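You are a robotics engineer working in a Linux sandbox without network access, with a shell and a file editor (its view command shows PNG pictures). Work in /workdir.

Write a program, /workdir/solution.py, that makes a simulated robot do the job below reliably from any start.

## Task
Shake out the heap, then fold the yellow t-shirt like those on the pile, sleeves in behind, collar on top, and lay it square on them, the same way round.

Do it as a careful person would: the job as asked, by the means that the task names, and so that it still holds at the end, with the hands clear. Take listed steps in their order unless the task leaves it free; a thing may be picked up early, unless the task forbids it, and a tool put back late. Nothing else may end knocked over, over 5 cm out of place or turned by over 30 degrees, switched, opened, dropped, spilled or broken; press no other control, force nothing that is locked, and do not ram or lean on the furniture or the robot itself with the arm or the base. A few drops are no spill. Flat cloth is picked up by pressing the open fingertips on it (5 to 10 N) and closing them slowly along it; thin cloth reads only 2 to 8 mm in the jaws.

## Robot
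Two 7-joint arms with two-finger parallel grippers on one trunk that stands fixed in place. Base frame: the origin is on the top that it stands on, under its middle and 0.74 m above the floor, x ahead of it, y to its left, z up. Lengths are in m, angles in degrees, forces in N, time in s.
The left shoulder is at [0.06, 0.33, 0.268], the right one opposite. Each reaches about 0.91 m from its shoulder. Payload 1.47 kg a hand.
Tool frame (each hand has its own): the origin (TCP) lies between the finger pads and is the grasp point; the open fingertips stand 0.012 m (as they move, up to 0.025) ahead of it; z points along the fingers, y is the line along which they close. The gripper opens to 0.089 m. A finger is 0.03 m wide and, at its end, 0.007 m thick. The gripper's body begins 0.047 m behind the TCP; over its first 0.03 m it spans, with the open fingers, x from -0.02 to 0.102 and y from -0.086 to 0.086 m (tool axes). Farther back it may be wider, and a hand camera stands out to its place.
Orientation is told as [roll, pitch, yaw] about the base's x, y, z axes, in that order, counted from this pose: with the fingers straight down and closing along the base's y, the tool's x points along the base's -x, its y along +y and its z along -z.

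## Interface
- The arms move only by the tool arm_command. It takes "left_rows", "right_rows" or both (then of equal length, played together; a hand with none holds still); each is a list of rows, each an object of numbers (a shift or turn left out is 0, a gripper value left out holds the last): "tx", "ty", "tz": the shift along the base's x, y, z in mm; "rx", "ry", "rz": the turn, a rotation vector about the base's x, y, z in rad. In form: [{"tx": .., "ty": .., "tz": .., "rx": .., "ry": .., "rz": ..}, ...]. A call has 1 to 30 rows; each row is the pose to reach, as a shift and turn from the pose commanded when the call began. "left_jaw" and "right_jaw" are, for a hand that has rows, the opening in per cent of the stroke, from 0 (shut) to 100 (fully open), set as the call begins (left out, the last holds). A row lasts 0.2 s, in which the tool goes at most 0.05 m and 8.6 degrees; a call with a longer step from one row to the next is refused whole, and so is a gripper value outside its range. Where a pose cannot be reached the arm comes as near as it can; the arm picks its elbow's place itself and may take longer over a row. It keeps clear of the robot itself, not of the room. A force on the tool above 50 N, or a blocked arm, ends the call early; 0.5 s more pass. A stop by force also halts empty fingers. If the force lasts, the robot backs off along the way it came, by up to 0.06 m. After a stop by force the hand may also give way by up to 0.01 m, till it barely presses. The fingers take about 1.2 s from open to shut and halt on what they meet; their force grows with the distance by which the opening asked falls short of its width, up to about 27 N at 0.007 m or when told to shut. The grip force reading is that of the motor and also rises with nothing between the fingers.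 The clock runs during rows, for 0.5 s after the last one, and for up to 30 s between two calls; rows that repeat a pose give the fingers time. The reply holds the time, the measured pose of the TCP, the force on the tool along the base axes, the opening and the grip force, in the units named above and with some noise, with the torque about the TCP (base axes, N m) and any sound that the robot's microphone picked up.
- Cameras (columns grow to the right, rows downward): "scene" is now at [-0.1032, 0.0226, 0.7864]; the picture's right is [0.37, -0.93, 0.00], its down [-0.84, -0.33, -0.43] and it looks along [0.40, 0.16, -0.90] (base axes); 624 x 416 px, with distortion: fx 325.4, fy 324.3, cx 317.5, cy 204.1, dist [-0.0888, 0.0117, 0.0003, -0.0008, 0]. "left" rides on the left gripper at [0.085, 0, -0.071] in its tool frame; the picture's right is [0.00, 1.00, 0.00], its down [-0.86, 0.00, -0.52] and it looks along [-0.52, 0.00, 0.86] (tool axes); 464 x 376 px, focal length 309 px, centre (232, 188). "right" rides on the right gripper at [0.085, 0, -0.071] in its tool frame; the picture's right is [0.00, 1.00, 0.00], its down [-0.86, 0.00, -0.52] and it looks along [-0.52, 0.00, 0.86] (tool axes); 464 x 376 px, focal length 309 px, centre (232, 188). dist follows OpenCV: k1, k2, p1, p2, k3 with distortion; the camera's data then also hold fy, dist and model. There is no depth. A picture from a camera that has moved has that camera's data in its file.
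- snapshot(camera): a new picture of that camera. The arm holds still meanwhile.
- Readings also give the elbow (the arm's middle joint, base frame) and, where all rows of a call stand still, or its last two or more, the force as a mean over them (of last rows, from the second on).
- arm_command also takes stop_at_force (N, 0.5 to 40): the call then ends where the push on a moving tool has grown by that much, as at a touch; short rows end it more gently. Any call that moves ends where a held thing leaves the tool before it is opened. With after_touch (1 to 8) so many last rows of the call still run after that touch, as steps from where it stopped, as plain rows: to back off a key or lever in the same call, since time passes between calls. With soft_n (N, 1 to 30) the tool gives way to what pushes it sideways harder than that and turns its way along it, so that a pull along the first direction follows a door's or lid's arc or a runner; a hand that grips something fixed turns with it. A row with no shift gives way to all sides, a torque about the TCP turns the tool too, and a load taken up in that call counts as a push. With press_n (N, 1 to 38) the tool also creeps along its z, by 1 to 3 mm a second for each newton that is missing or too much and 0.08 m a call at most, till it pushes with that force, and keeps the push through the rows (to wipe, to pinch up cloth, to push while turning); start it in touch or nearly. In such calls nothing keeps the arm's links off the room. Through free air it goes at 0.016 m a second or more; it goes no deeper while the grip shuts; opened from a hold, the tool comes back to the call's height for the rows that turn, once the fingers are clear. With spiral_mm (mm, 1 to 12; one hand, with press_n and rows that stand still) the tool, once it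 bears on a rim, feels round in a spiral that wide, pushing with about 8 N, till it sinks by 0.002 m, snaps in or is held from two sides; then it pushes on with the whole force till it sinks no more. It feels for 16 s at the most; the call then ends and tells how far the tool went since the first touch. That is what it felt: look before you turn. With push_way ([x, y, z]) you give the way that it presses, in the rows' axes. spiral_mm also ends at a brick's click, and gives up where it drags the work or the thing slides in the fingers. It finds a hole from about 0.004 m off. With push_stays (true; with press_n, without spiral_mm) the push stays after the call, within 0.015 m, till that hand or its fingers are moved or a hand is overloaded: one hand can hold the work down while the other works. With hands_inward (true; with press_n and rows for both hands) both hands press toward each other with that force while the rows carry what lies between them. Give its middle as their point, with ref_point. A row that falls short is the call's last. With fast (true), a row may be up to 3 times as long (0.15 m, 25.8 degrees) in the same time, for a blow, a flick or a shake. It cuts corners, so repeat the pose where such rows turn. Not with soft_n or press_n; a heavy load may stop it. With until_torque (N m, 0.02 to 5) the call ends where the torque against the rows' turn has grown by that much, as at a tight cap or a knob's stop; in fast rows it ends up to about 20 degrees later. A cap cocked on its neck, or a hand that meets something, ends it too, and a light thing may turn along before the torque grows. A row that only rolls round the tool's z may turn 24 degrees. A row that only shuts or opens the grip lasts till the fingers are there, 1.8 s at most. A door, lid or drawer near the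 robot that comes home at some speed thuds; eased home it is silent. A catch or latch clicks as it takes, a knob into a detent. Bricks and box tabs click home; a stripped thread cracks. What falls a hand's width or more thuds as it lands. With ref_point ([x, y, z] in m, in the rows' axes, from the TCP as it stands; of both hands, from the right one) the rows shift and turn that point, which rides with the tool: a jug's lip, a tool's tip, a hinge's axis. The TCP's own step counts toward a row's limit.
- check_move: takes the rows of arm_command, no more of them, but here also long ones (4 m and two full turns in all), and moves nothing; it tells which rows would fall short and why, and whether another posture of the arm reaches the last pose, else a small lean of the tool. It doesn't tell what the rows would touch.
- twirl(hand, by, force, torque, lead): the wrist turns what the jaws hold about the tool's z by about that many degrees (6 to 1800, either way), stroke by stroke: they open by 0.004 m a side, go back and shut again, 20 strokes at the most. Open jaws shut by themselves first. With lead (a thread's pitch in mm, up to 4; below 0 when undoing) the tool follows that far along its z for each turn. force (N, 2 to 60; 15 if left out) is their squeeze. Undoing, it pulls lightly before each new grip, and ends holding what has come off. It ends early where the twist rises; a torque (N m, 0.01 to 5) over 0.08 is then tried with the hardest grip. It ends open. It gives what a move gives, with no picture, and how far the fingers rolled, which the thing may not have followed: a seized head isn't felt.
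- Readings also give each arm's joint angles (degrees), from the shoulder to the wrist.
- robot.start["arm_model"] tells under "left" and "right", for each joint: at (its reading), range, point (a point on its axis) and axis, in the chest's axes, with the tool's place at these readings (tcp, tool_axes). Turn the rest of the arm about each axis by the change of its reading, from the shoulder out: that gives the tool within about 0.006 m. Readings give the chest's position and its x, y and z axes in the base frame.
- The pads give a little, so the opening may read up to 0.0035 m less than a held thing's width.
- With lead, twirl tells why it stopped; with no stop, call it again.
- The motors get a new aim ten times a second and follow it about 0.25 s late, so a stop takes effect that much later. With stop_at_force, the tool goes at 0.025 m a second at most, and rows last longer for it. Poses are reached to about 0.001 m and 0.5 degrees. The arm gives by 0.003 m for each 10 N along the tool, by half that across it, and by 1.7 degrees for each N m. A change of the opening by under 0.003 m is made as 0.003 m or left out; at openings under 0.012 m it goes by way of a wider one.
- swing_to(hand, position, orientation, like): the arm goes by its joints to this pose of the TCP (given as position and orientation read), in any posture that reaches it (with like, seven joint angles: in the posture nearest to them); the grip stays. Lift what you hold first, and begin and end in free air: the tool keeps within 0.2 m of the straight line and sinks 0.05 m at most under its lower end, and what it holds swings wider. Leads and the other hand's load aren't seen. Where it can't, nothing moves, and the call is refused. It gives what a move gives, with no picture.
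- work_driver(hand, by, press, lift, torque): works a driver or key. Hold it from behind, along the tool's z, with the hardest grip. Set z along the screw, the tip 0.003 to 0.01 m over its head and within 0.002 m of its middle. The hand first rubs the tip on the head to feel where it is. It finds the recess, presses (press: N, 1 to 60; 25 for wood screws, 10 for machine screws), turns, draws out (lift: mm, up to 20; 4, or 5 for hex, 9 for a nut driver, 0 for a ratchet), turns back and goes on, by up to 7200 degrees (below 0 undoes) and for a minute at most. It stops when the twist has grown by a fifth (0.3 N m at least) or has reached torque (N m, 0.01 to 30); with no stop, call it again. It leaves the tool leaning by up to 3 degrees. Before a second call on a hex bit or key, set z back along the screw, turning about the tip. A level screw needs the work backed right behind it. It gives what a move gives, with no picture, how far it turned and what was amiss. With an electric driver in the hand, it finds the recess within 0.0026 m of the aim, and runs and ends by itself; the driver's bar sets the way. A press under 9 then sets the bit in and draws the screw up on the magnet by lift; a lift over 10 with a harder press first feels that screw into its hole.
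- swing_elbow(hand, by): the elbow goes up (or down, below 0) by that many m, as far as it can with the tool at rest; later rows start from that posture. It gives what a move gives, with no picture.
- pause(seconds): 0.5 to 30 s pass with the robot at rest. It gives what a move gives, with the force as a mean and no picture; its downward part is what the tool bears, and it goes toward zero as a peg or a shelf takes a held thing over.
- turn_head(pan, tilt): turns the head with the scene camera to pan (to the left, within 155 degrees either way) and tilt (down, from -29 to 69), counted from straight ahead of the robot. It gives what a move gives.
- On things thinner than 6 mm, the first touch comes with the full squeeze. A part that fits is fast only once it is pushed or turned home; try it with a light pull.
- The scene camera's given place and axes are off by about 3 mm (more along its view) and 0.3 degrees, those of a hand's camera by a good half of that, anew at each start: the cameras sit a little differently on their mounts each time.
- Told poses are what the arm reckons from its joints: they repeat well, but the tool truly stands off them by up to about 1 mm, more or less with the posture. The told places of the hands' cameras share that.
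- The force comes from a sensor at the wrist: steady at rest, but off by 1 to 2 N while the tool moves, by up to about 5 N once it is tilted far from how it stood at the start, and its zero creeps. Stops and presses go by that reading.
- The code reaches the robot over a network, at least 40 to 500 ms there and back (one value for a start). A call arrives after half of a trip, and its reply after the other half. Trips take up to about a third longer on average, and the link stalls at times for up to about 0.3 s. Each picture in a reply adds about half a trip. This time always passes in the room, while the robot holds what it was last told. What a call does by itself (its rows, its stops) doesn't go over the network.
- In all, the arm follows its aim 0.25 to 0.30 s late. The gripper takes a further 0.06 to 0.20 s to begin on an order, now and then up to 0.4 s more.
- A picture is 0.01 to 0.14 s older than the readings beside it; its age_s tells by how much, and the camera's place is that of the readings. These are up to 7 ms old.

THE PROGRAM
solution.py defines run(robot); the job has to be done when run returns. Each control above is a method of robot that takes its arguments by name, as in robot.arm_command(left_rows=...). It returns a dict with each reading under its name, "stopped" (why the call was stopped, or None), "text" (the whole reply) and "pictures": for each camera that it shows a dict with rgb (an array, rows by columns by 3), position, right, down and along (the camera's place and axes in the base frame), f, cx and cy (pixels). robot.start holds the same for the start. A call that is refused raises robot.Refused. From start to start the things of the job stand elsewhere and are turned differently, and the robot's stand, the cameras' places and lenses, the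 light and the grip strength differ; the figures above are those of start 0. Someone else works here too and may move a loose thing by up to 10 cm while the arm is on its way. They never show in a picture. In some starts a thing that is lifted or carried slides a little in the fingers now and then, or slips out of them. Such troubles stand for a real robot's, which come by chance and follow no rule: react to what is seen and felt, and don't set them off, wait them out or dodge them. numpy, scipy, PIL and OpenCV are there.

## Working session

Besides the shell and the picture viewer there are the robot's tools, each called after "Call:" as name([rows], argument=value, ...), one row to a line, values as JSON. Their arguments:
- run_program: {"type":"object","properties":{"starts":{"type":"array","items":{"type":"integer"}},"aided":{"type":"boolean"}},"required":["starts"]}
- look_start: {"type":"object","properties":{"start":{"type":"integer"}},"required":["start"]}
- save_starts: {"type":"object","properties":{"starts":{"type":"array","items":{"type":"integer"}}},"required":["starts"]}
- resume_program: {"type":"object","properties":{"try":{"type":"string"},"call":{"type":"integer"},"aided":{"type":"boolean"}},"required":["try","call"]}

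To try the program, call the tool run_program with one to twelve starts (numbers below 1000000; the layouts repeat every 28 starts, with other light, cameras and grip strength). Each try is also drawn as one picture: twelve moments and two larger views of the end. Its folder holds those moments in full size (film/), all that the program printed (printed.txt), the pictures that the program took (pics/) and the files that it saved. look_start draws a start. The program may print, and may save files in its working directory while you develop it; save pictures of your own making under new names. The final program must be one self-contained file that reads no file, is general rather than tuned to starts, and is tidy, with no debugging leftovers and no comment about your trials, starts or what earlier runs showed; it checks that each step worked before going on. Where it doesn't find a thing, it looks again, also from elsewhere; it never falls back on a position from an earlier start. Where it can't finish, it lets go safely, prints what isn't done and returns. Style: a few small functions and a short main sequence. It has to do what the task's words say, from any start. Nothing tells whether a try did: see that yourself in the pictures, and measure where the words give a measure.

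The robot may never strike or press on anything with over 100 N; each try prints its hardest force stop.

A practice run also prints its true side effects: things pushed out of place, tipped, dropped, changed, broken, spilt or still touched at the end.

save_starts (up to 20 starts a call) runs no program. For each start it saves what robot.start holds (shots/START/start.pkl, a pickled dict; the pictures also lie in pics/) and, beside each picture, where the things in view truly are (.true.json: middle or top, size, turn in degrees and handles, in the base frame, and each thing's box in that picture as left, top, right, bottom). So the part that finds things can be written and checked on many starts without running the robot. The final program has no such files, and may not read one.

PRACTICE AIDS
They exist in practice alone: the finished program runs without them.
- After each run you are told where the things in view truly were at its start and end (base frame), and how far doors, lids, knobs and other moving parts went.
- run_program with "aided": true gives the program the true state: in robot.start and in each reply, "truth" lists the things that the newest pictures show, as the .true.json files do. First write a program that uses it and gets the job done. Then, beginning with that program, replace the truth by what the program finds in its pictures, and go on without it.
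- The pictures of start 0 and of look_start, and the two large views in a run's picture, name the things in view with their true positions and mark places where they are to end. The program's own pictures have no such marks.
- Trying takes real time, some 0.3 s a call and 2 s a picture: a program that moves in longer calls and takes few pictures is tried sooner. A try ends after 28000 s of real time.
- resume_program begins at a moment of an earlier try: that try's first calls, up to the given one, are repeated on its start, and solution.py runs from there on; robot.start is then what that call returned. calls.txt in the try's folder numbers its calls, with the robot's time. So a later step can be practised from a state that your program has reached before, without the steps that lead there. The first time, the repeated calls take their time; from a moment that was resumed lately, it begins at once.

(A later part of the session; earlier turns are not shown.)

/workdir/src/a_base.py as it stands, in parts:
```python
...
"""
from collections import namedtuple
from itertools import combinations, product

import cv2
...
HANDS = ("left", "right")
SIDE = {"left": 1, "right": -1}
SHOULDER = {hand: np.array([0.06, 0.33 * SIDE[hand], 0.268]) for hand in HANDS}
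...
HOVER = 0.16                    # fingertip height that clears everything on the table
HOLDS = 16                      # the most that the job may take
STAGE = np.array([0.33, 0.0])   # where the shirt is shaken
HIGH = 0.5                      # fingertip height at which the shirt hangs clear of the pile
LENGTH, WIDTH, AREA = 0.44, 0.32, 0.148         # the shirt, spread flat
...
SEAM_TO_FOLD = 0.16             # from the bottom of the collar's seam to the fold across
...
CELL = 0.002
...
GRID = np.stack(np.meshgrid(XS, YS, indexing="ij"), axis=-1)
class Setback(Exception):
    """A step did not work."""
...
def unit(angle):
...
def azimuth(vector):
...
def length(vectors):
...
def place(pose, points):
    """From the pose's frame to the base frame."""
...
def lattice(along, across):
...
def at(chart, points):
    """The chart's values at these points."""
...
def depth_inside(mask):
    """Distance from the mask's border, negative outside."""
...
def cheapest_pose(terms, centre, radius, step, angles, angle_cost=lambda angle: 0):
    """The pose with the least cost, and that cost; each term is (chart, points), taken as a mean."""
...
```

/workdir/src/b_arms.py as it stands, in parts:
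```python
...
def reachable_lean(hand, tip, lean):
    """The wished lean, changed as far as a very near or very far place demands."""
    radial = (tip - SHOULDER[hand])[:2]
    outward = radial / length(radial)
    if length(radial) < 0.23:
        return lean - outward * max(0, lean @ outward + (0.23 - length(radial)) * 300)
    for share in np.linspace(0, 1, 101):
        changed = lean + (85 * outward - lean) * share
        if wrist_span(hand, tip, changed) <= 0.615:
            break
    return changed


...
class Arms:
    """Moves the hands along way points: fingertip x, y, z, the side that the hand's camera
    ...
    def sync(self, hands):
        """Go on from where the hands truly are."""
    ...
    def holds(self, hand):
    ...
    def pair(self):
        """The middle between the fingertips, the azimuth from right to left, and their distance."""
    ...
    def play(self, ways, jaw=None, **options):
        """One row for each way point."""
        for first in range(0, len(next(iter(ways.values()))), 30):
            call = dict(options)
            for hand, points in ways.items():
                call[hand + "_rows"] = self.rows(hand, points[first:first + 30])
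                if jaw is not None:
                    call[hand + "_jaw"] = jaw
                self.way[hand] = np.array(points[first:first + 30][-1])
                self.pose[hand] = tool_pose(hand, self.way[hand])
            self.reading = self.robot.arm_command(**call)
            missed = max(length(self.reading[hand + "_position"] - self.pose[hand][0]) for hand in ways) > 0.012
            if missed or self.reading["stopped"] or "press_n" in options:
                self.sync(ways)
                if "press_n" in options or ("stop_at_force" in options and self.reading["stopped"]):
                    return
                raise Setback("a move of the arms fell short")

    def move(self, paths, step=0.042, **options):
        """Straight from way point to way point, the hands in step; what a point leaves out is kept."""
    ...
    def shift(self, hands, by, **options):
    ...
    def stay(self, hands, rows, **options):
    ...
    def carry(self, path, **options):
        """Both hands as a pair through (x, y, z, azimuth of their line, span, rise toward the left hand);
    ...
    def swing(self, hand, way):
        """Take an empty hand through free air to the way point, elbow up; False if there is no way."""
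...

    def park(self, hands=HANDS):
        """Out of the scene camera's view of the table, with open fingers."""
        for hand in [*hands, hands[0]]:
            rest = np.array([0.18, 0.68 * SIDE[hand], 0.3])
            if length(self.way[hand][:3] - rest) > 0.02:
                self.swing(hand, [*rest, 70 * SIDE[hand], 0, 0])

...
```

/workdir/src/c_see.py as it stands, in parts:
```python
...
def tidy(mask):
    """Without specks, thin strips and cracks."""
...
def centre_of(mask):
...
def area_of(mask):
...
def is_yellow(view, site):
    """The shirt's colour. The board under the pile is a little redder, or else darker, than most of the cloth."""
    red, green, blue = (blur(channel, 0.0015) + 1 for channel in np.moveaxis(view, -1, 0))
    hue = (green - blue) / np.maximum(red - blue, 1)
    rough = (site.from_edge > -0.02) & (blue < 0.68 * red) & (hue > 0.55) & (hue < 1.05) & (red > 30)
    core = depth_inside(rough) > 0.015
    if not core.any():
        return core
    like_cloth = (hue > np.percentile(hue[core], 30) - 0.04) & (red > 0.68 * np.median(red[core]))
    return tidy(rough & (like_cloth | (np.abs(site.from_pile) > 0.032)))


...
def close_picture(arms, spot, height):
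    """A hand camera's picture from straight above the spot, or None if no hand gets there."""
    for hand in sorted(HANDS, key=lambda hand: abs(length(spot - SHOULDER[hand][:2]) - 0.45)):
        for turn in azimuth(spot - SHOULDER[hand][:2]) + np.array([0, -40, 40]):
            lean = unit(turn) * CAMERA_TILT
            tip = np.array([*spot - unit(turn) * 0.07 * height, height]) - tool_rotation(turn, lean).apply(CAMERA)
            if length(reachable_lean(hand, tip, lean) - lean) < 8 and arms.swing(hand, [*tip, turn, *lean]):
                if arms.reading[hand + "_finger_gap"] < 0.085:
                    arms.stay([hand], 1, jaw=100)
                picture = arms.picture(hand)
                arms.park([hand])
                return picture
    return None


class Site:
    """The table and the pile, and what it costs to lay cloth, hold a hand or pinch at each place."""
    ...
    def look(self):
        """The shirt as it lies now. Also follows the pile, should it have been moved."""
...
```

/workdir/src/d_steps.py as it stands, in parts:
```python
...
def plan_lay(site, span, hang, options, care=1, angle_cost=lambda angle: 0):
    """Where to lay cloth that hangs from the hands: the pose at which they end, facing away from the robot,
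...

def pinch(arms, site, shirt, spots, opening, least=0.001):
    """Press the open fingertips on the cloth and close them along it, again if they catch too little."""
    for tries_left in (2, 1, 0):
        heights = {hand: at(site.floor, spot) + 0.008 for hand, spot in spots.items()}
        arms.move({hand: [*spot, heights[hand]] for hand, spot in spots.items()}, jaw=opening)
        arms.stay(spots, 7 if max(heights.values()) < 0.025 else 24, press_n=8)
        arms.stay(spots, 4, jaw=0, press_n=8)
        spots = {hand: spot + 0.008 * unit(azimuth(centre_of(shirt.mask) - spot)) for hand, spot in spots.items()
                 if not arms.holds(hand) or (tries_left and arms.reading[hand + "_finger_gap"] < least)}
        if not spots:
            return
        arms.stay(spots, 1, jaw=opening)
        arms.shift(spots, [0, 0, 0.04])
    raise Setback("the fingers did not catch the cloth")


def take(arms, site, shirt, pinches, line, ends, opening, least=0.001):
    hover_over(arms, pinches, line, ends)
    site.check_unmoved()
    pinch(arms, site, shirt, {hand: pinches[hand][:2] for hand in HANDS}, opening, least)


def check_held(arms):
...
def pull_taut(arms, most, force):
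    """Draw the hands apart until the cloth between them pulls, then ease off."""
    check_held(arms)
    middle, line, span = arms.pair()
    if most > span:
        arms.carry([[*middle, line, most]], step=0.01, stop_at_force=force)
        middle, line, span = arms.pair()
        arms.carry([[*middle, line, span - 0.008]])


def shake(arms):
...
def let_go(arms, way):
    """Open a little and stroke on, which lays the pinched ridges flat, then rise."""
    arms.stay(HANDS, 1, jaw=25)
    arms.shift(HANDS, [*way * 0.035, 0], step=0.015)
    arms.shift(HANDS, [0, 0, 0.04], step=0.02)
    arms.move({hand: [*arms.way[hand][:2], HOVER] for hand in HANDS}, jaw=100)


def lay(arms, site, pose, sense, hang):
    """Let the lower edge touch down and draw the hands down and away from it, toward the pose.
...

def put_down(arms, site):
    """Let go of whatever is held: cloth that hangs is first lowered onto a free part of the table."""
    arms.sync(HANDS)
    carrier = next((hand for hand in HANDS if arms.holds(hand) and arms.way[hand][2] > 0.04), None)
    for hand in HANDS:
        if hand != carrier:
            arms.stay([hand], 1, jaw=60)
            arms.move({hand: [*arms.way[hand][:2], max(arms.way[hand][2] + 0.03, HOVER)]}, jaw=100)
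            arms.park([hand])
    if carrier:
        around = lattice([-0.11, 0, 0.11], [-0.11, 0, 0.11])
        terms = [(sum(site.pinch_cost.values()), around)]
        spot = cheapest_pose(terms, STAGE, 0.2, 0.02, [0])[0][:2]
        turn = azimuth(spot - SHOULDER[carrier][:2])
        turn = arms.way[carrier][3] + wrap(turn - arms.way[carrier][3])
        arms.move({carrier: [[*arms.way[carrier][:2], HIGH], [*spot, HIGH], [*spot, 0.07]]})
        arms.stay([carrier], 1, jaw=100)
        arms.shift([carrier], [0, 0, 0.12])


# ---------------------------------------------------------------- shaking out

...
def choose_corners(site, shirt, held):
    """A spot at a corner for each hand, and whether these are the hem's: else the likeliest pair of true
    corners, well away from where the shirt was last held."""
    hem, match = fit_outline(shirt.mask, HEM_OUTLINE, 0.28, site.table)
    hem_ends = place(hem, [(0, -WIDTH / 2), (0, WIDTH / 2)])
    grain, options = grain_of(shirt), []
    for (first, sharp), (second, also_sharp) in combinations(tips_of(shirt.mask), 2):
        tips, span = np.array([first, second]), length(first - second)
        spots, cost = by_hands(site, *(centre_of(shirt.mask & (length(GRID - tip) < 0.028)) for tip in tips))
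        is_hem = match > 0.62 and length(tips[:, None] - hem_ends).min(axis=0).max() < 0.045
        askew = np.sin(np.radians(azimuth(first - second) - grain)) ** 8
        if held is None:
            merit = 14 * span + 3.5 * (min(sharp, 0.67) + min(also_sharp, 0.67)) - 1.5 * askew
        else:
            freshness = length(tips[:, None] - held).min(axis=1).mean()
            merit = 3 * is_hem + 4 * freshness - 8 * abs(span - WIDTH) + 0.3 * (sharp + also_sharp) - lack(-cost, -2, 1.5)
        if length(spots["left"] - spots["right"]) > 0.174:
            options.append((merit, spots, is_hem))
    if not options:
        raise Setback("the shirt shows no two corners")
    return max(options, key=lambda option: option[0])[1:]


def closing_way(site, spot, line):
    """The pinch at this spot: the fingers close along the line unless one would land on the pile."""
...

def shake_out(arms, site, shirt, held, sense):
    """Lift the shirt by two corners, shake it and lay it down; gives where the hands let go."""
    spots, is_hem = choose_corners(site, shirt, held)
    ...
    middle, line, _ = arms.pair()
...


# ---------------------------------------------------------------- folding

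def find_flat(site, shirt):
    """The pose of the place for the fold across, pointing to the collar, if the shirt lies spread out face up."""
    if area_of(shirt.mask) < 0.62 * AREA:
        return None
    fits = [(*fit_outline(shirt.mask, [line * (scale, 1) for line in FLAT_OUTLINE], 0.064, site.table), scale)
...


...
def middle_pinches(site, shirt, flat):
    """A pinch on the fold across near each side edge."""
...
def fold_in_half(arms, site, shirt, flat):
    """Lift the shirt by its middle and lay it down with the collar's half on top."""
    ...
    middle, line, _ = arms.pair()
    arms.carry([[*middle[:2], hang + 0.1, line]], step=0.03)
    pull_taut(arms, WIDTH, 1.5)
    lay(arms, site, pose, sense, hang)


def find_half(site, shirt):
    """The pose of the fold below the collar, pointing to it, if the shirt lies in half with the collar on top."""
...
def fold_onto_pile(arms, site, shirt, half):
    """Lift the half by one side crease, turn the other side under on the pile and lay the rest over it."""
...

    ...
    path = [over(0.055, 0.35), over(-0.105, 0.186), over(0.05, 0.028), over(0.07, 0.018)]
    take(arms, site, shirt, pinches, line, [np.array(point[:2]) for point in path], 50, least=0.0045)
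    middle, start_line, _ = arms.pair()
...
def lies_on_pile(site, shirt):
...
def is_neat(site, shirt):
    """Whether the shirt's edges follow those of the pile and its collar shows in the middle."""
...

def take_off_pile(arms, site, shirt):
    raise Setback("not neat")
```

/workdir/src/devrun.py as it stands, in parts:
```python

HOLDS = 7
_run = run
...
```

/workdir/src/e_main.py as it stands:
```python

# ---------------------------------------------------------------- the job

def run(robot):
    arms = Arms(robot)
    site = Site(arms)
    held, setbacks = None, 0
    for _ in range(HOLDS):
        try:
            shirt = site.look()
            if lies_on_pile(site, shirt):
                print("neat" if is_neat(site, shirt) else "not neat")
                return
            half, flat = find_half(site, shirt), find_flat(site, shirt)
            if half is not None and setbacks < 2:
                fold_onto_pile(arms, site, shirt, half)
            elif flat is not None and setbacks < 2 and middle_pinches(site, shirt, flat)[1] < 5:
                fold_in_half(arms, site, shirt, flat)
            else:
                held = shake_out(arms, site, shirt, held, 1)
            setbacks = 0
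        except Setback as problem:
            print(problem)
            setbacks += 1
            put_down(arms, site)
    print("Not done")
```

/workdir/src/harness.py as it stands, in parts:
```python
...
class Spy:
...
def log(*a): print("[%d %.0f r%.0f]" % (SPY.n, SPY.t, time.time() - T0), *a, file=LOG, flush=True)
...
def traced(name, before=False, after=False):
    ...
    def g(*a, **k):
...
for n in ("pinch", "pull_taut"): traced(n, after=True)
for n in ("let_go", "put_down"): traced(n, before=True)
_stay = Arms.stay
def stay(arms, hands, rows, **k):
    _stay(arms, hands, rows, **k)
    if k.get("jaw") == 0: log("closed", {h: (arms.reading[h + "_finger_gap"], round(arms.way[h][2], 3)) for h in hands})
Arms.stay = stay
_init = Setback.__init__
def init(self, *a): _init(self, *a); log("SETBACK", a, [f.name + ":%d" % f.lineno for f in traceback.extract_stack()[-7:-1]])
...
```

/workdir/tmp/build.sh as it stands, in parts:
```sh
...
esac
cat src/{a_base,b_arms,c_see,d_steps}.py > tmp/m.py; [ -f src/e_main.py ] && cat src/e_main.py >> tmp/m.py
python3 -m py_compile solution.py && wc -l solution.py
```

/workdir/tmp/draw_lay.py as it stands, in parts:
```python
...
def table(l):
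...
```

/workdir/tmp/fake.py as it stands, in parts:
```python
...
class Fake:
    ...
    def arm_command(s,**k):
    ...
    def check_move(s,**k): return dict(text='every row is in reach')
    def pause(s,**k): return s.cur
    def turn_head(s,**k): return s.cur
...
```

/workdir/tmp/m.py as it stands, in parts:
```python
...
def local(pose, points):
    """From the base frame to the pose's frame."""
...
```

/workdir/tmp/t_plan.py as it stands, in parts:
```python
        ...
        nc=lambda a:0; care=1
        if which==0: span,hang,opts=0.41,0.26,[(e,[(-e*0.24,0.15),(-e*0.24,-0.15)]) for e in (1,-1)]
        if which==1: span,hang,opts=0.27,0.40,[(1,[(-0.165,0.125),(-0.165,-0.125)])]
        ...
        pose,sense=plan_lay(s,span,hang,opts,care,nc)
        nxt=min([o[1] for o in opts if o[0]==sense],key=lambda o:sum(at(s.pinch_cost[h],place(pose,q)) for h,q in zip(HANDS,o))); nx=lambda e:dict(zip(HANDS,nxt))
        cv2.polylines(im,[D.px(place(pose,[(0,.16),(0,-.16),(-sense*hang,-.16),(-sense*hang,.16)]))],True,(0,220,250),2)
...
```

View /workdir/tmp/p0.png

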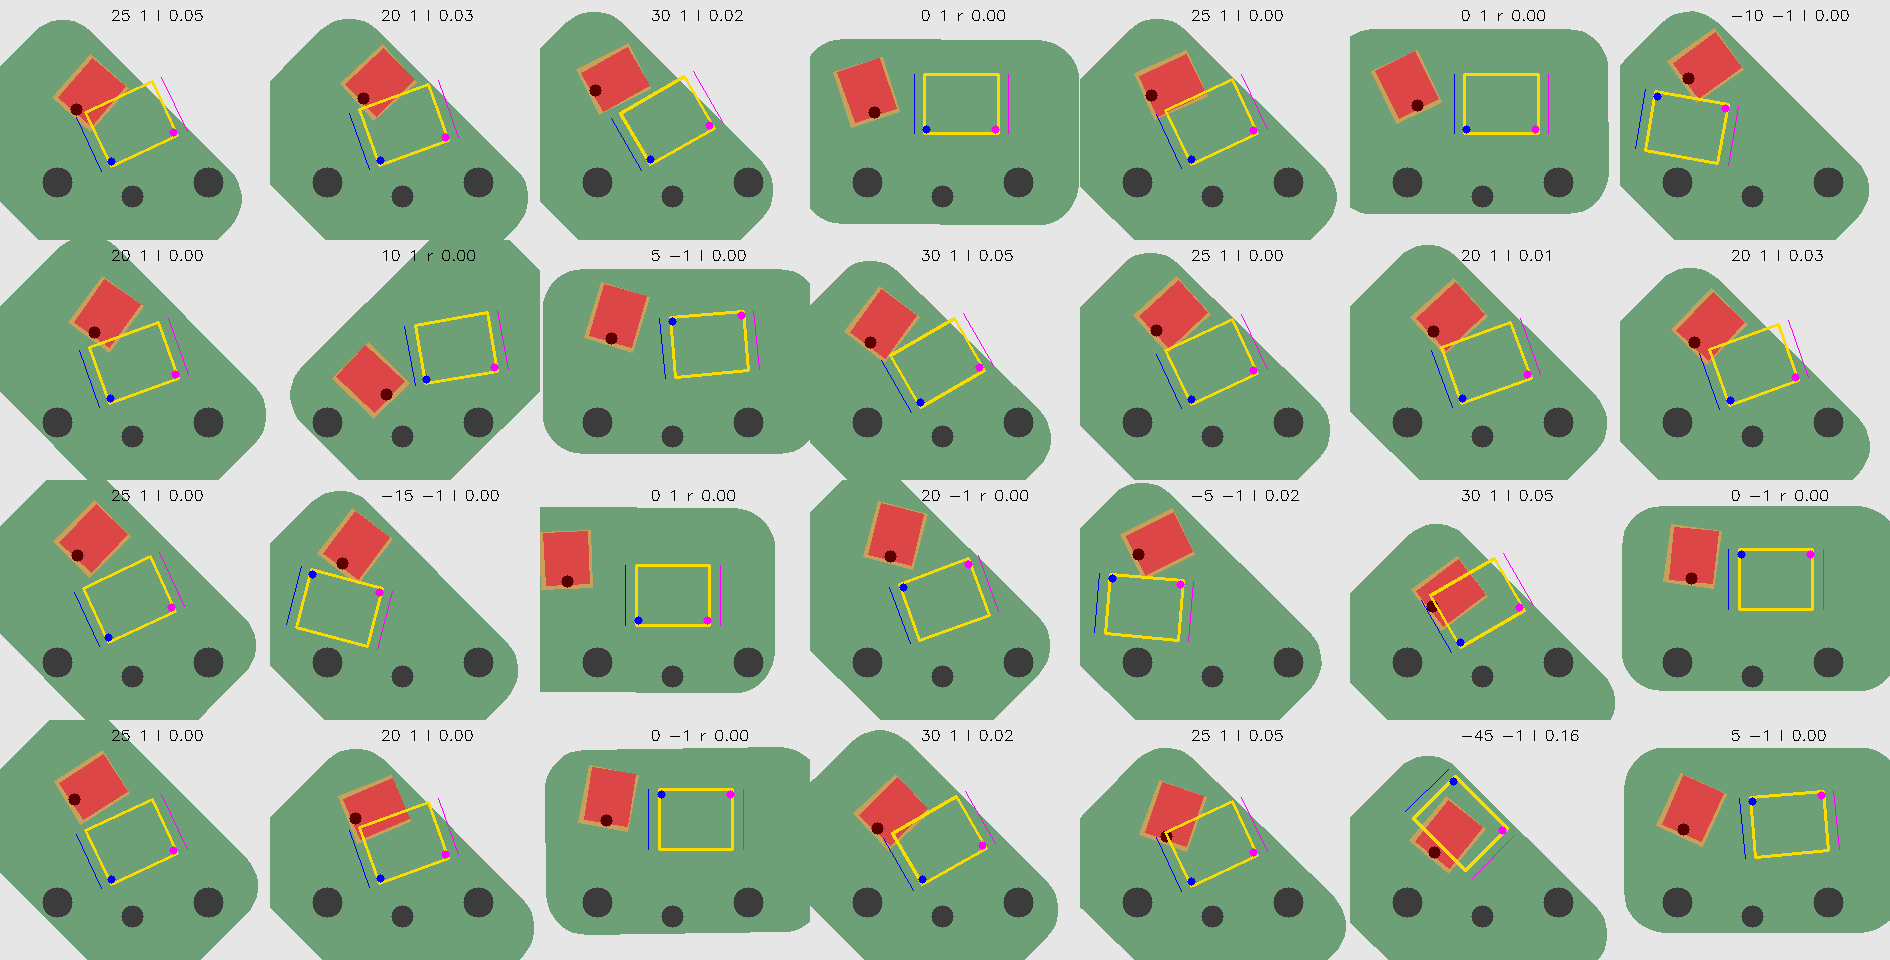

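```bash
cd /workdir; cat > tmp/t_land.py <<'E'
import sys,glob,re,ast,pickle; sys.path.insert(0,'/workdir/tmp')
from m import *
np.set_printoptions(suppress=True,precision=3,linewidth=200)
for pat in sys.argv[1:]:
  for d in sorted(glob.glob('/workdir/runs/'+pat)):
    try: Ls=pickle.load(open(d+'/looks.pkl','rb'))
    except Exception: continue
    txt=open(d+'/log.txt').read()
    parts=re.split(r'\] LOOK \d+',txt)[1:]
    for i,p in enumerate(parts[:-1]):
        m=re.search(r'plan_lay -> (.*)',p); g=re.search(r'before let_go l (\[.*?\]).*\| r (\[.*?\])',p)
        if not m or not g or i>2 or not Ls[i+1]['truth']: continue
        pose,sense=ast.literal_eval(m.group(1))[:2]; pose=np.array(pose)
        t=[t for t in Ls[i+1]['truth'] if t['name']=='yellow t-shirt'][0]
        c=local(pose,np.array(t['own_corners'])[:,:2]); h=local(pose,[ast.literal_eval(g.group(k))[:2] for k in (1,2)])
        print(i,d[-12:].ljust(12),pose,int(sense),'hem',c[0],c[1],'slv',c[2],c[3],'neck',local(pose,t['neck'][:2]),'hands',h[0],t['lies_open'])
E
python3 tmp/t_land.py '019_*' '021_*' | sort -s -k1,1
```

```text
0 s/019_start1 [  0.5    0.16 -20.  ] 1 hem [-0.251 -0.182] [-0.26   0.112] slv [-0.029  0.23 ] [-0.066 -0.211] neck [-0.133  0.01 ] hands [-0.033  0.218] 0.58
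0 /019_start17 [  0.18   0.32 -10.  ] -1 hem [ 0.235 -0.193] [0.234 0.114] slv [-0.037  0.22 ] [-0.001 -0.228] neck [0.086 0.004] hands [-0.     0.213] 0.69
0 /019_start18 [  0.19   0.32 -10.  ] -1 hem [ 0.245 -0.188] [0.255 0.12 ] slv [0.01  0.235] [ 0.045 -0.222] neck [0.1   0.017] hands [0.033 0.218] 0.67
0 /019_start20 [ 0.54 -0.16 10.  ] 1 hem [-0.244 -0.187] [-0.259  0.13 ] slv [-0.003  0.218] [-0.068 -0.239] neck [-0.13   0.009] hands [-0.     0.217] 0.65
0 s/019_start3 [ 0.55 -0.1   5.  ] 1 hem [-0.25  -0.201] [-0.268  0.11 ] slv [-0.007  0.219] [-0.078 -0.244] neck [-0.136  0.004] hands [-0.     0.218] 0.65
0 s/021_start0 [ 0.44  0.03 20.  ] 1 hem [-0.215 -0.203] [-0.233  0.114] slv [-0.011  0.217] [-0.068 -0.156] neck [-0.101  0.015] hands [-0.005  0.225] 0.52
0 s/021_start1 [  0.48   0.15 -20.  ] 1 hem [-0.227 -0.198] [-0.256  0.105] slv [-0.009  0.233] [-0.048 -0.211] neck [-0.12   0.009] hands [-0.01   0.218] 0.58
0 /021_start13 [ 0.43  0.04 20.  ] 1 hem [-0.249 -0.18 ] [-0.25   0.115] slv [-0.041  0.216] [-0.089 -0.175] neck [-0.125  0.014] hands [-0.005  0.206] 0.57
0 /021_start17 [ 0.23 -0.05 25.  ] -1 hem [ 0.245 -0.17 ] [0.228 0.121] slv [-0.044  0.22 ] [ 0.022 -0.221] neck [0.096 0.009] hands [0.    0.216] 0.66
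0 /021_start19 [ 0.43  0.06 25.  ] 1 hem [-0.229 -0.193] [-0.225  0.097] slv [-0.019  0.222] [-0.07  -0.174] neck [-0.126  0.01 ] hands [-0.01   0.214] 0.55
0 /021_start22 [  0.48   0.15 -20.  ] 1 hem [-0.244 -0.173] [-0.238  0.12 ] slv [-0.032  0.215] [-0.053 -0.229] neck [-0.14  0.  ] hands [-0.015  0.217] 0.58
0 /021_start25 [ 0.44  0.05 25.  ] 1 hem [-0.223 -0.199] [-0.261  0.093] slv [-0.026  0.206] [-0.047 -0.197] neck [-0.116  0.005] hands [-0.005  0.217] 0.6
0 /021_start26 [  0.31   0.19 -45.  ] -1 hem [ 0.243 -0.168] [0.24  0.139] slv [0.021 0.214] [ 0.023 -0.183] neck [0.13  0.017] hands [0.021 0.207] 0.56
1 s/019_start0 [  0.5    0.16 -20.  ] 1 hem [-0.25  -0.187] [-0.223  0.098] slv [-0.04   0.207] [-0.082 -0.23 ] neck [-0.149  0.006] hands [-0.033  0.221] 0.56
1 s/019_start1 [ 0.43  0.08 50.  ] 1 hem [-0.05  -0.153] [-0.035  0.126] slv [-0.269  0.231] [-0.26  -0.175] neck [-0.347  0.003] hands [-0.031  0.143] 0.76
1 /019_start17 [ 0.54  0.14 25.  ] 1 hem [ 0.012 -0.158] [-0.019  0.104] slv [-0.285  0.175] [-0.302 -0.188] neck [-0.404  0.024] hands [-0.031  0.147] 0.89
1 /019_start18 [ 0.53  0.2  35.  ] 1 hem [-0.009 -0.11 ] [0.005 0.14 ] slv [-0.292  0.165] [-0.293 -0.184] neck [-0.411  0.009] hands [-0.031  0.146] 0.87
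1 /019_start20 [ 0.6 -0.1 25. ] 1 hem [ 0.016 -0.154] [0.015 0.162] slv [-0.264  0.217] [-0.268 -0.223] neck [-0.342  0.015] hands [0.   0.15] 0.89
1 s/019_start3 [ 0.57 -0.05 30.  ] 1 hem [ 0.014 -0.163] [0.014 0.144] slv [-0.231  0.227] [-0.259 -0.233] neck [-0.347  0.004] hands [-0.     0.149] 0.87
1 s/021_start1 [ 0.48  0.11 15.  ] 1 hem [-0.026 -0.158] [-0.019  0.14 ] slv [-0.27  0.23] [-0.276 -0.221] neck [-0.354  0.019] hands [-0.015  0.147] 0.82
1 /021_start13 [ 0.4   0.15 60.  ] 1 hem [-0.029 -0.154] [-0.026  0.134] slv [-0.257  0.198] [-0.243 -0.157] neck [-0.337  0.02 ] hands [-0.015  0.145] 0.74
1 /021_start17 [ 0.5  0.1 15. ] 1 hem [ 0.012 -0.151] [0.012 0.153] slv [-0.288  0.178] [-0.299 -0.148] neck [-0.405  0.039] hands [-0.005  0.142] 0.92
1 /021_start25 [ 0.42  0.1  55.  ] 1 hem [-0.023 -0.145] [-0.028  0.152] slv [-0.275  0.194] [-0.251 -0.175] neck [-0.344  0.012] hands [-0.015  0.142] 0.76
1 /021_start26 [ 0.38  0.14 60.  ] 1 hem [-0.011 -0.116] [-0.013  0.148] slv [-0.307  0.14 ] [-0.296 -0.144] neck [-0.408  0.008] hands [-0.02   0.147] 0.85
2 s/019_start0 [ 0.4   0.15 60.  ] 1 hem [-0.034 -0.149] [-0.078  0.142] slv [-0.243  0.22 ] [-0.264 -0.145] neck [-0.351  0.022] hands [-0.03   0.146] 0.72
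2 s/019_start1 [  0.38   0.07 -40.  ] 1 hem [-0.17  -0.146] [-0.136  0.14 ] slv [-0.103  0.173] [-0.055 -0.178] neck [-0.197 -0.018] hands [-0.031  0.145] 0.47
2 /019_start17 [ 0.42  0.05 45.  ] 1 hem [-0.13  -0.174] [-0.117  0.118] slv [-0.078  0.17 ] [-0.055 -0.206] neck [-0.174 -0.006] hands [-0.     0.144] 0.54
2 /019_start18 [  0.41  -0.09 -40.  ] 1 hem [-0.153 -0.157] [-0.137  0.134] slv [-0.115  0.176] [-0.079 -0.202] neck [-0.2    0.006] hands [0.    0.146] 0.54
2 /019_start20 [ 0.42  0.05 45.  ] 1 hem [-0.148 -0.143] [-0.131  0.145] slv [-0.039  0.192] [-0.091 -0.222] neck [-0.167  0.011] hands [-0.     0.146] 0.53
2 s/019_start3 [ 0.42  0.05 45.  ] 1 hem [-0.133 -0.141] [-0.115  0.136] slv [-0.102  0.185] [-0.06 -0.18] neck [-0.196 -0.005] hands [-0.     0.146] 0.52
2 /021_start13 [  0.33  -0.07 -25.  ] 1 hem [-0.142 -0.161] [-0.138  0.131] slv [-0.087  0.182] [-0.059 -0.192] neck [-0.193 -0.007] hands [0.    0.144] 0.54
2 /021_start17 [ 0.42  0.04 45.  ] 1 hem [-0.123 -0.146] [-0.112  0.127] slv [-0.066  0.18 ] [-0.074 -0.181] neck [-0.185  0.007] hands [-0.     0.146] 0.54
2 /021_start25 [  0.36  -0.17 -55.  ] 1 hem [-0.154 -0.136] [-0.109  0.155] slv [-0.102  0.227] [-0.052 -0.179] neck [-0.171  0.003] hands [0.    0.141] 0.51
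2 /021_start26 [  0.32  -0.15 -35.  ] 1 hem [-0.129 -0.157] [-0.109  0.117] slv [-0.089  0.173] [-0.06  -0.193] neck [-0.188 -0.001] hands [-0.     0.138] 0.51
```

```bash
cd /workdir; cp -r src src_v2; python3 - <<'E'
import re
def sub(path, old, new):
    s=open(path).read(); assert s.count(old)==1,(path,old,s.count(old)); open(path,'w').write(s.replace(old,new))
A,B,C,D='src/a_base.py','src/b_arms.py','src/c_see.py','src/d_steps.py'
sub(A,'from collections import namedtuple\n','from collections import namedtuple\nfrom contextlib import suppress\n')
sub(B,'''    if length(radial) < 0.23:
        return lean - outward * max(0, lean @ outward + (0.23 - length(radial)) * 300)
    for share''','''    most_outward = np.interp(length(radial), (0.1, 0.23, 0.3, 0.4), (-39, 0, 35, 90))
    lean = lean - outward * max(0, lean @ outward - most_outward)
    for share''')
sub(B,'''            self.reading = self.robot.arm_command(**call)
            missed = max(length(self.reading[hand + "_position"] - self.pose[hand][0]) for hand in ways) > 0.012
            if missed or self.reading["stopped"] or "press_n" in options:
                self.sync(ways)
                if "press_n" in options or ("stop_at_force" in options and self.reading["stopped"]):
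                    return
                raise Setback("a move of the arms fell short")
''','''            with suppress(self.robot.Refused):
                self.reading = self.robot.arm_command(**call)
            missed = max(length(self.reading[hand + "_position"] - self.pose[hand][0]) for hand in ways)
            if missed > 0.003 or self.reading["stopped"]:
                self.sync(ways)
            if "press_n" in options or ("stop_at_force" in options and self.reading["stopped"]):
                return
            if missed > 0.025 or self.reading["stopped"]:
                raise Setback("a move of the arms fell short")
''')
sub(B,'''    def park(self''','''    def raise_elbows(self):
        """Near its own foot an arm lets its elbow sink sideways; bring it back up."""
        for hand in HANDS:
            if abs(self.reading[hand + "_joint angles"][2]) > 25:
                with suppress(self.robot.Refused):
                    self.reading = self.robot.swing_elbow(hand=hand, by=0.2)

    def park(self''')
sub(C,'''    return tidy(rough & (like_cloth | (np.abs(site.from_pile) > 0.032)))
''','''    sure = tidy(rough & (like_cloth | (np.abs(site.from_pile) > 0.032)))
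    return tidy(sure | rough & (depth_inside(depth_inside(sure) > -0.025) > 0.025))
''')
# pinch
sub(D,'''def pinch(arms, site, shirt, spots, opening, least=0.001):
    """Press the open fingertips on the cloth and close them along it, again if they catch too little."""''',
'''def pinch(arms, site, shirt, spots, opening, two_layers=None):
    """Press the open fingertips on the cloth and close them along it, again if they catch too little.
    One hand may be named that has to catch two layers."""''')
sub(D,'''        spots = {hand: spot + 0.008 * unit(azimuth(centre_of(shirt.mask) - spot)) for hand, spot in spots.items()
                 if not arms.holds(hand) or (tries_left and arms.reading[hand + "_finger_gap"] < least)}
''','''        thin = tries_left and two_layers in spots and arms.reading[two_layers + "_finger_gap"] < 0.0042
        spots = {hand: spot + 0.006 * unit(azimuth(centre_of(shirt.mask) - spot)) for hand, spot in spots.items()
                 if not arms.holds(hand) or (thin and hand == two_layers)}
''')
sub(D,'opening, least=0.001):\n    hover_over','opening, two_layers=None):\n    hover_over')
sub(D,'for hand in HANDS}, opening, least)','for hand in HANDS}, opening, two_layers)')
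sub(D,'50, least=0.0045)','50, first)')
sub(D,'''    """Draw the hands apart until the cloth between them pulls, then ease off."""
    check_held(arms)
''','''    """Draw the hands apart until the cloth between them pulls, then ease off."""
    check_held(arms)
    arms.raise_elbows()
''')
sub(D,'''               step=0.03)
    arms.carry(path[:1])
''','''               step=0.03)
    arms.raise_elbows()
    arms.carry(path[:1])
''')
sub(D,'''    arms.move({hand: [*arms.way[hand][:2], HOVER] for hand in HANDS}, jaw=100)


def lay''','''    withdraw(arms, HANDS)


def withdraw(arms, hands):
    """Open the fingers wide and rise clear of everything, as far as the arms can."""
    with suppress(Setback):
        arms.move({hand: [*arms.way[hand][:2], max(arms.way[hand][2], HOVER)] for hand in hands}, jaw=100)


def lay''')
s=open(D).read(); i=s.index('def put_down'); j=s.index('# ---------------------------------------------------------------- shaking out')
s=s[:i]+'''def draw_out(arms, site, hand):
    """Lay cloth that hangs from one hand down in a long strip across a free part of the table."""
    terms = [(site.pinch_cost[hand], lattice([-0.03, 0.03], [0.2 * side])) for hand, side in SIDE.items()]
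    pose, _ = cheapest_pose([*terms, (site.cloth_cost, lattice([-0.06, 0.06], np.linspace(-0.2, 0.2, 9)))],
                            STAGE, 0.24, 0.02, np.arange(-60, 61, 10))
    start, end = place(pose, [(0, -0.15 * SIDE[hand]), (0, 0.21 * SIDE[hand])])
    arms.move({hand: [[*arms.way[hand][:2], HIGH], [*start, HIGH]]})
    arms.raise_elbows()
    arms.move({hand: [[*start, 0.38], [*end, at(site.floor, end) + 0.02]]})


def put_down(arms, site):
    """Let go of whatever is held; cloth that hangs is first laid on the table."""
    arms.sync(HANDS)
    hanging = [hand for hand in HANDS if arms.holds(hand) and arms.way[hand][2] > 0.04]
    for hand in sorted(HANDS, key=lambda hand: hand in hanging[:1]):
        with suppress(Setback):
            if hand in hanging[:1]:
                draw_out(arms, site, hand)
        with suppress(Setback):
            arms.stay([hand], 1, jaw=max(40, min(arms.reading[hand + "_finger_gap"] * 1100, 100)))
            arms.shift([hand], [0, 0, 0.03])
        withdraw(arms, [hand])
        arms.park([hand])


def pluck(arms, site, shirt, spot):
    """Take the shirt at this spot with one hand and draw it out, so that its corners come apart."""
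    hand = min(HANDS, key=lambda hand: at(site.hand_cost[hand], spot))
    turn = closing_way(site, spot, azimuth(spot - SHOULDER[hand][:2]) + 90)[2] - 90
    if not arms.swing(hand, [*spot, HOVER, turn, 0, 0]):
        raise Setback("the hand cannot get to the cloth")
    pinch(arms, site, shirt, {hand: spot}, 35)
    arms.shift([hand], [0, 0, 0.1])
    put_down(arms, site)


'''+s[j:]
open(D,'w').write(s)
sub(D,'''    if not options:
        raise Setback("the shirt shows no two corners")
    return max(options, key=lambda option: option[0])[1:]
''','''    return max(options, key=lambda option: option[0])[1:] if options else (None, False)
''')
s=open(D).read(); i=s.index('def shake_out'); j=s.index('# ---------------------------------------------------------------- folding')
s=s[:i]+'''def shake_out(arms, site, shirt, held, turn_over):
    """Lift the shirt by two corners, shake it and lay it down; gives where the hands let go."""
    spots, is_hem = choose_corners(site, shirt, held)
    if spots is None:
        rim = GRID[np.abs(depth_inside(shirt.mask) - 0.014) < CELL]
        return pluck(arms, site, shirt, rim[at(np.minimum(*site.pinch_cost.values()), rim).argmin()])
    line = azimuth(spots["left"] - spots["right"])
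    take(arms, site, shirt, {hand: closing_way(site, spots[hand], line) for hand in HANDS}, 90, [STAGE], 35)
    middle, line, _ = arms.pair()
    toward = centre_of(shirt.mask) - middle[:2]
    arms.carry([[*middle[:2] + 0.6 * toward, 0.1 + length(toward), line], [*STAGE, HIGH, np.clip(line, 70, 110)]])
    pull_taut(arms, 0.6, 2.0)
    shake(arms)
    span = arms.pair()[2]
    if is_hem and span < 0.35:
        turning = np.sign(toward @ unit(line - 90))
        hang, senses = 0.4, [turning if turn_over else 1]
        next_spots = lattice([0.165 - 0.02 * senses[0] * turning], [0.125])
    else:
        hang, senses = 0.26 if span > 0.35 else 0.4, [1, -1]
        next_spots = lattice([hang - 0.025], [0.11, 0.19])
    options = [(sense, [next_spots * (-sense, side) for side in SIDE.values()]) for sense in senses]
    lay(arms, site, *plan_lay(site, span, hang, options), hang)
    return np.array([arms.way[hand][:2] for hand in HANDS])


'''+s[j:]
s=s[:s.index('\n\ndef take_off_pile')]
open(D,'w').write(s)
sub(D,'''    """The pose of the place for the fold across, pointing to the collar, if the shirt lies spread out face up."""
    if area_of(shirt.mask) < 0.62 * AREA:
        return None''','''    """The pose of the place for the fold across, pointing to the collar, if the shirt lies spread out face up;
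    and whether it lies spread out face down instead."""
    if area_of(shirt.mask) < 0.62 * AREA:
        return None, False''')
sub(D,'''        return None
    return np.array([*place(pose, (seam[0] - SEAM_TO_FOLD, 0)), pose[2]])''','''        return None, match > 0.6 and area_of(shirt.mask) > 0.72 * AREA
    return np.array([*place(pose, (seam[0] - SEAM_TO_FOLD, 0)), pose[2]]), False''')
open('src/e_main.py','w').write('''

# ---------------------------------------------------------------- the job

def fold(arms, site):
    """Look, take the step that the shirt's state calls for, and look again; gives whether the job is done."""
    held, halved, setbacks = None, False, 0
    for holds_left in range(HOLDS, -1, -1):
        try:
            shirt = site.look()
            if lies_on_pile(site, shirt) and is_neat(site, shirt):
                return True
            if holds_left < (5 if lies_on_pile(site, shirt) else 1):
                break
            half = find_half(site, shirt) if halved and setbacks < 2 else None
            flat, face_down = find_flat(site, shirt)
            if lies_on_pile(site, shirt):
                halved, held = False, pluck(arms, site, shirt, place(site.pile, (0.05, 0)))
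            elif half is not None:
                fold_onto_pile(arms, site, shirt, half)
            elif flat is not None and setbacks < 2 and middle_pinches(site, shirt, flat)[1] < 5:
                fold_in_half(arms, site, shirt, flat)
                halved, held = True, None
            else:
                halved, held = False, shake_out(arms, site, shirt, held, face_down)
            setbacks = 0
        except Setback as problem:
            print("Trying again:", problem)
            setbacks += 1
            put_down(arms, site)
    return False


def run(robot):
    arms = Arms(robot)
    try:
        site = Site(arms)
    except Setback as problem:
        print("Not done, the shirt is untouched:", problem)
        return
    if fold(arms, site):
        print("Done: the shirt lies folded on the pile.")
    else:
        print("Not done: the shirt does not lie neatly folded on the pile.")
''')
sub('src/harness.py','''for n in ("let_go", "put_down"): traced(n, before=True)''','''for n in ("let_go", "put_down"): traced(n, before=True)
_re = Arms.raise_elbows
def raise_elbows(arms):
    q = [np.round(arms.reading[h + "_joint angles"][:4]).tolist() for h in HANDS]; _re(arms)
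    p = [np.round(arms.reading[h + "_joint angles"][:4]).tolist() for h in HANDS]
    if p != q: log("elbows", q, p)
Arms.raise_elbows = raise_elbows''')
sub('tmp/fake.py','    def pause(','    def swing_elbow(s,**k): return s.cur\n    def pause(')
sub('tmp/t_plan.py',"[(e,[(-e*0.24,0.15),(-e*0.24,-0.15)]) for e in (1,-1)]","[(e,[lattice([0.235],[0.11,0.19])*(-e,q) for q in (1,-1)]) for e in (1,-1)]")
sub('tmp/t_plan.py',"nxt=min([o[1] for o","opts=[(o[0],[np.reshape(q,(-1,2))[-1] for q in o[1]]) for o in opts]; nxt=min([o[1] for o")
E
sed -i 's/^HOLDS = 7/HOLDS = 6/' src/devrun.py
bash tmp/build.sh dev; timeout 250 python3 tmp/fake.py 0;  grep -E "Trace|Error|SETBACK" /tmp/log.txt | head -5; timeout 300 python3 tmp/t_plan.py
```

```text
983 solution.py
Not done: the shirt does not lie neatly folded on the pile.
```

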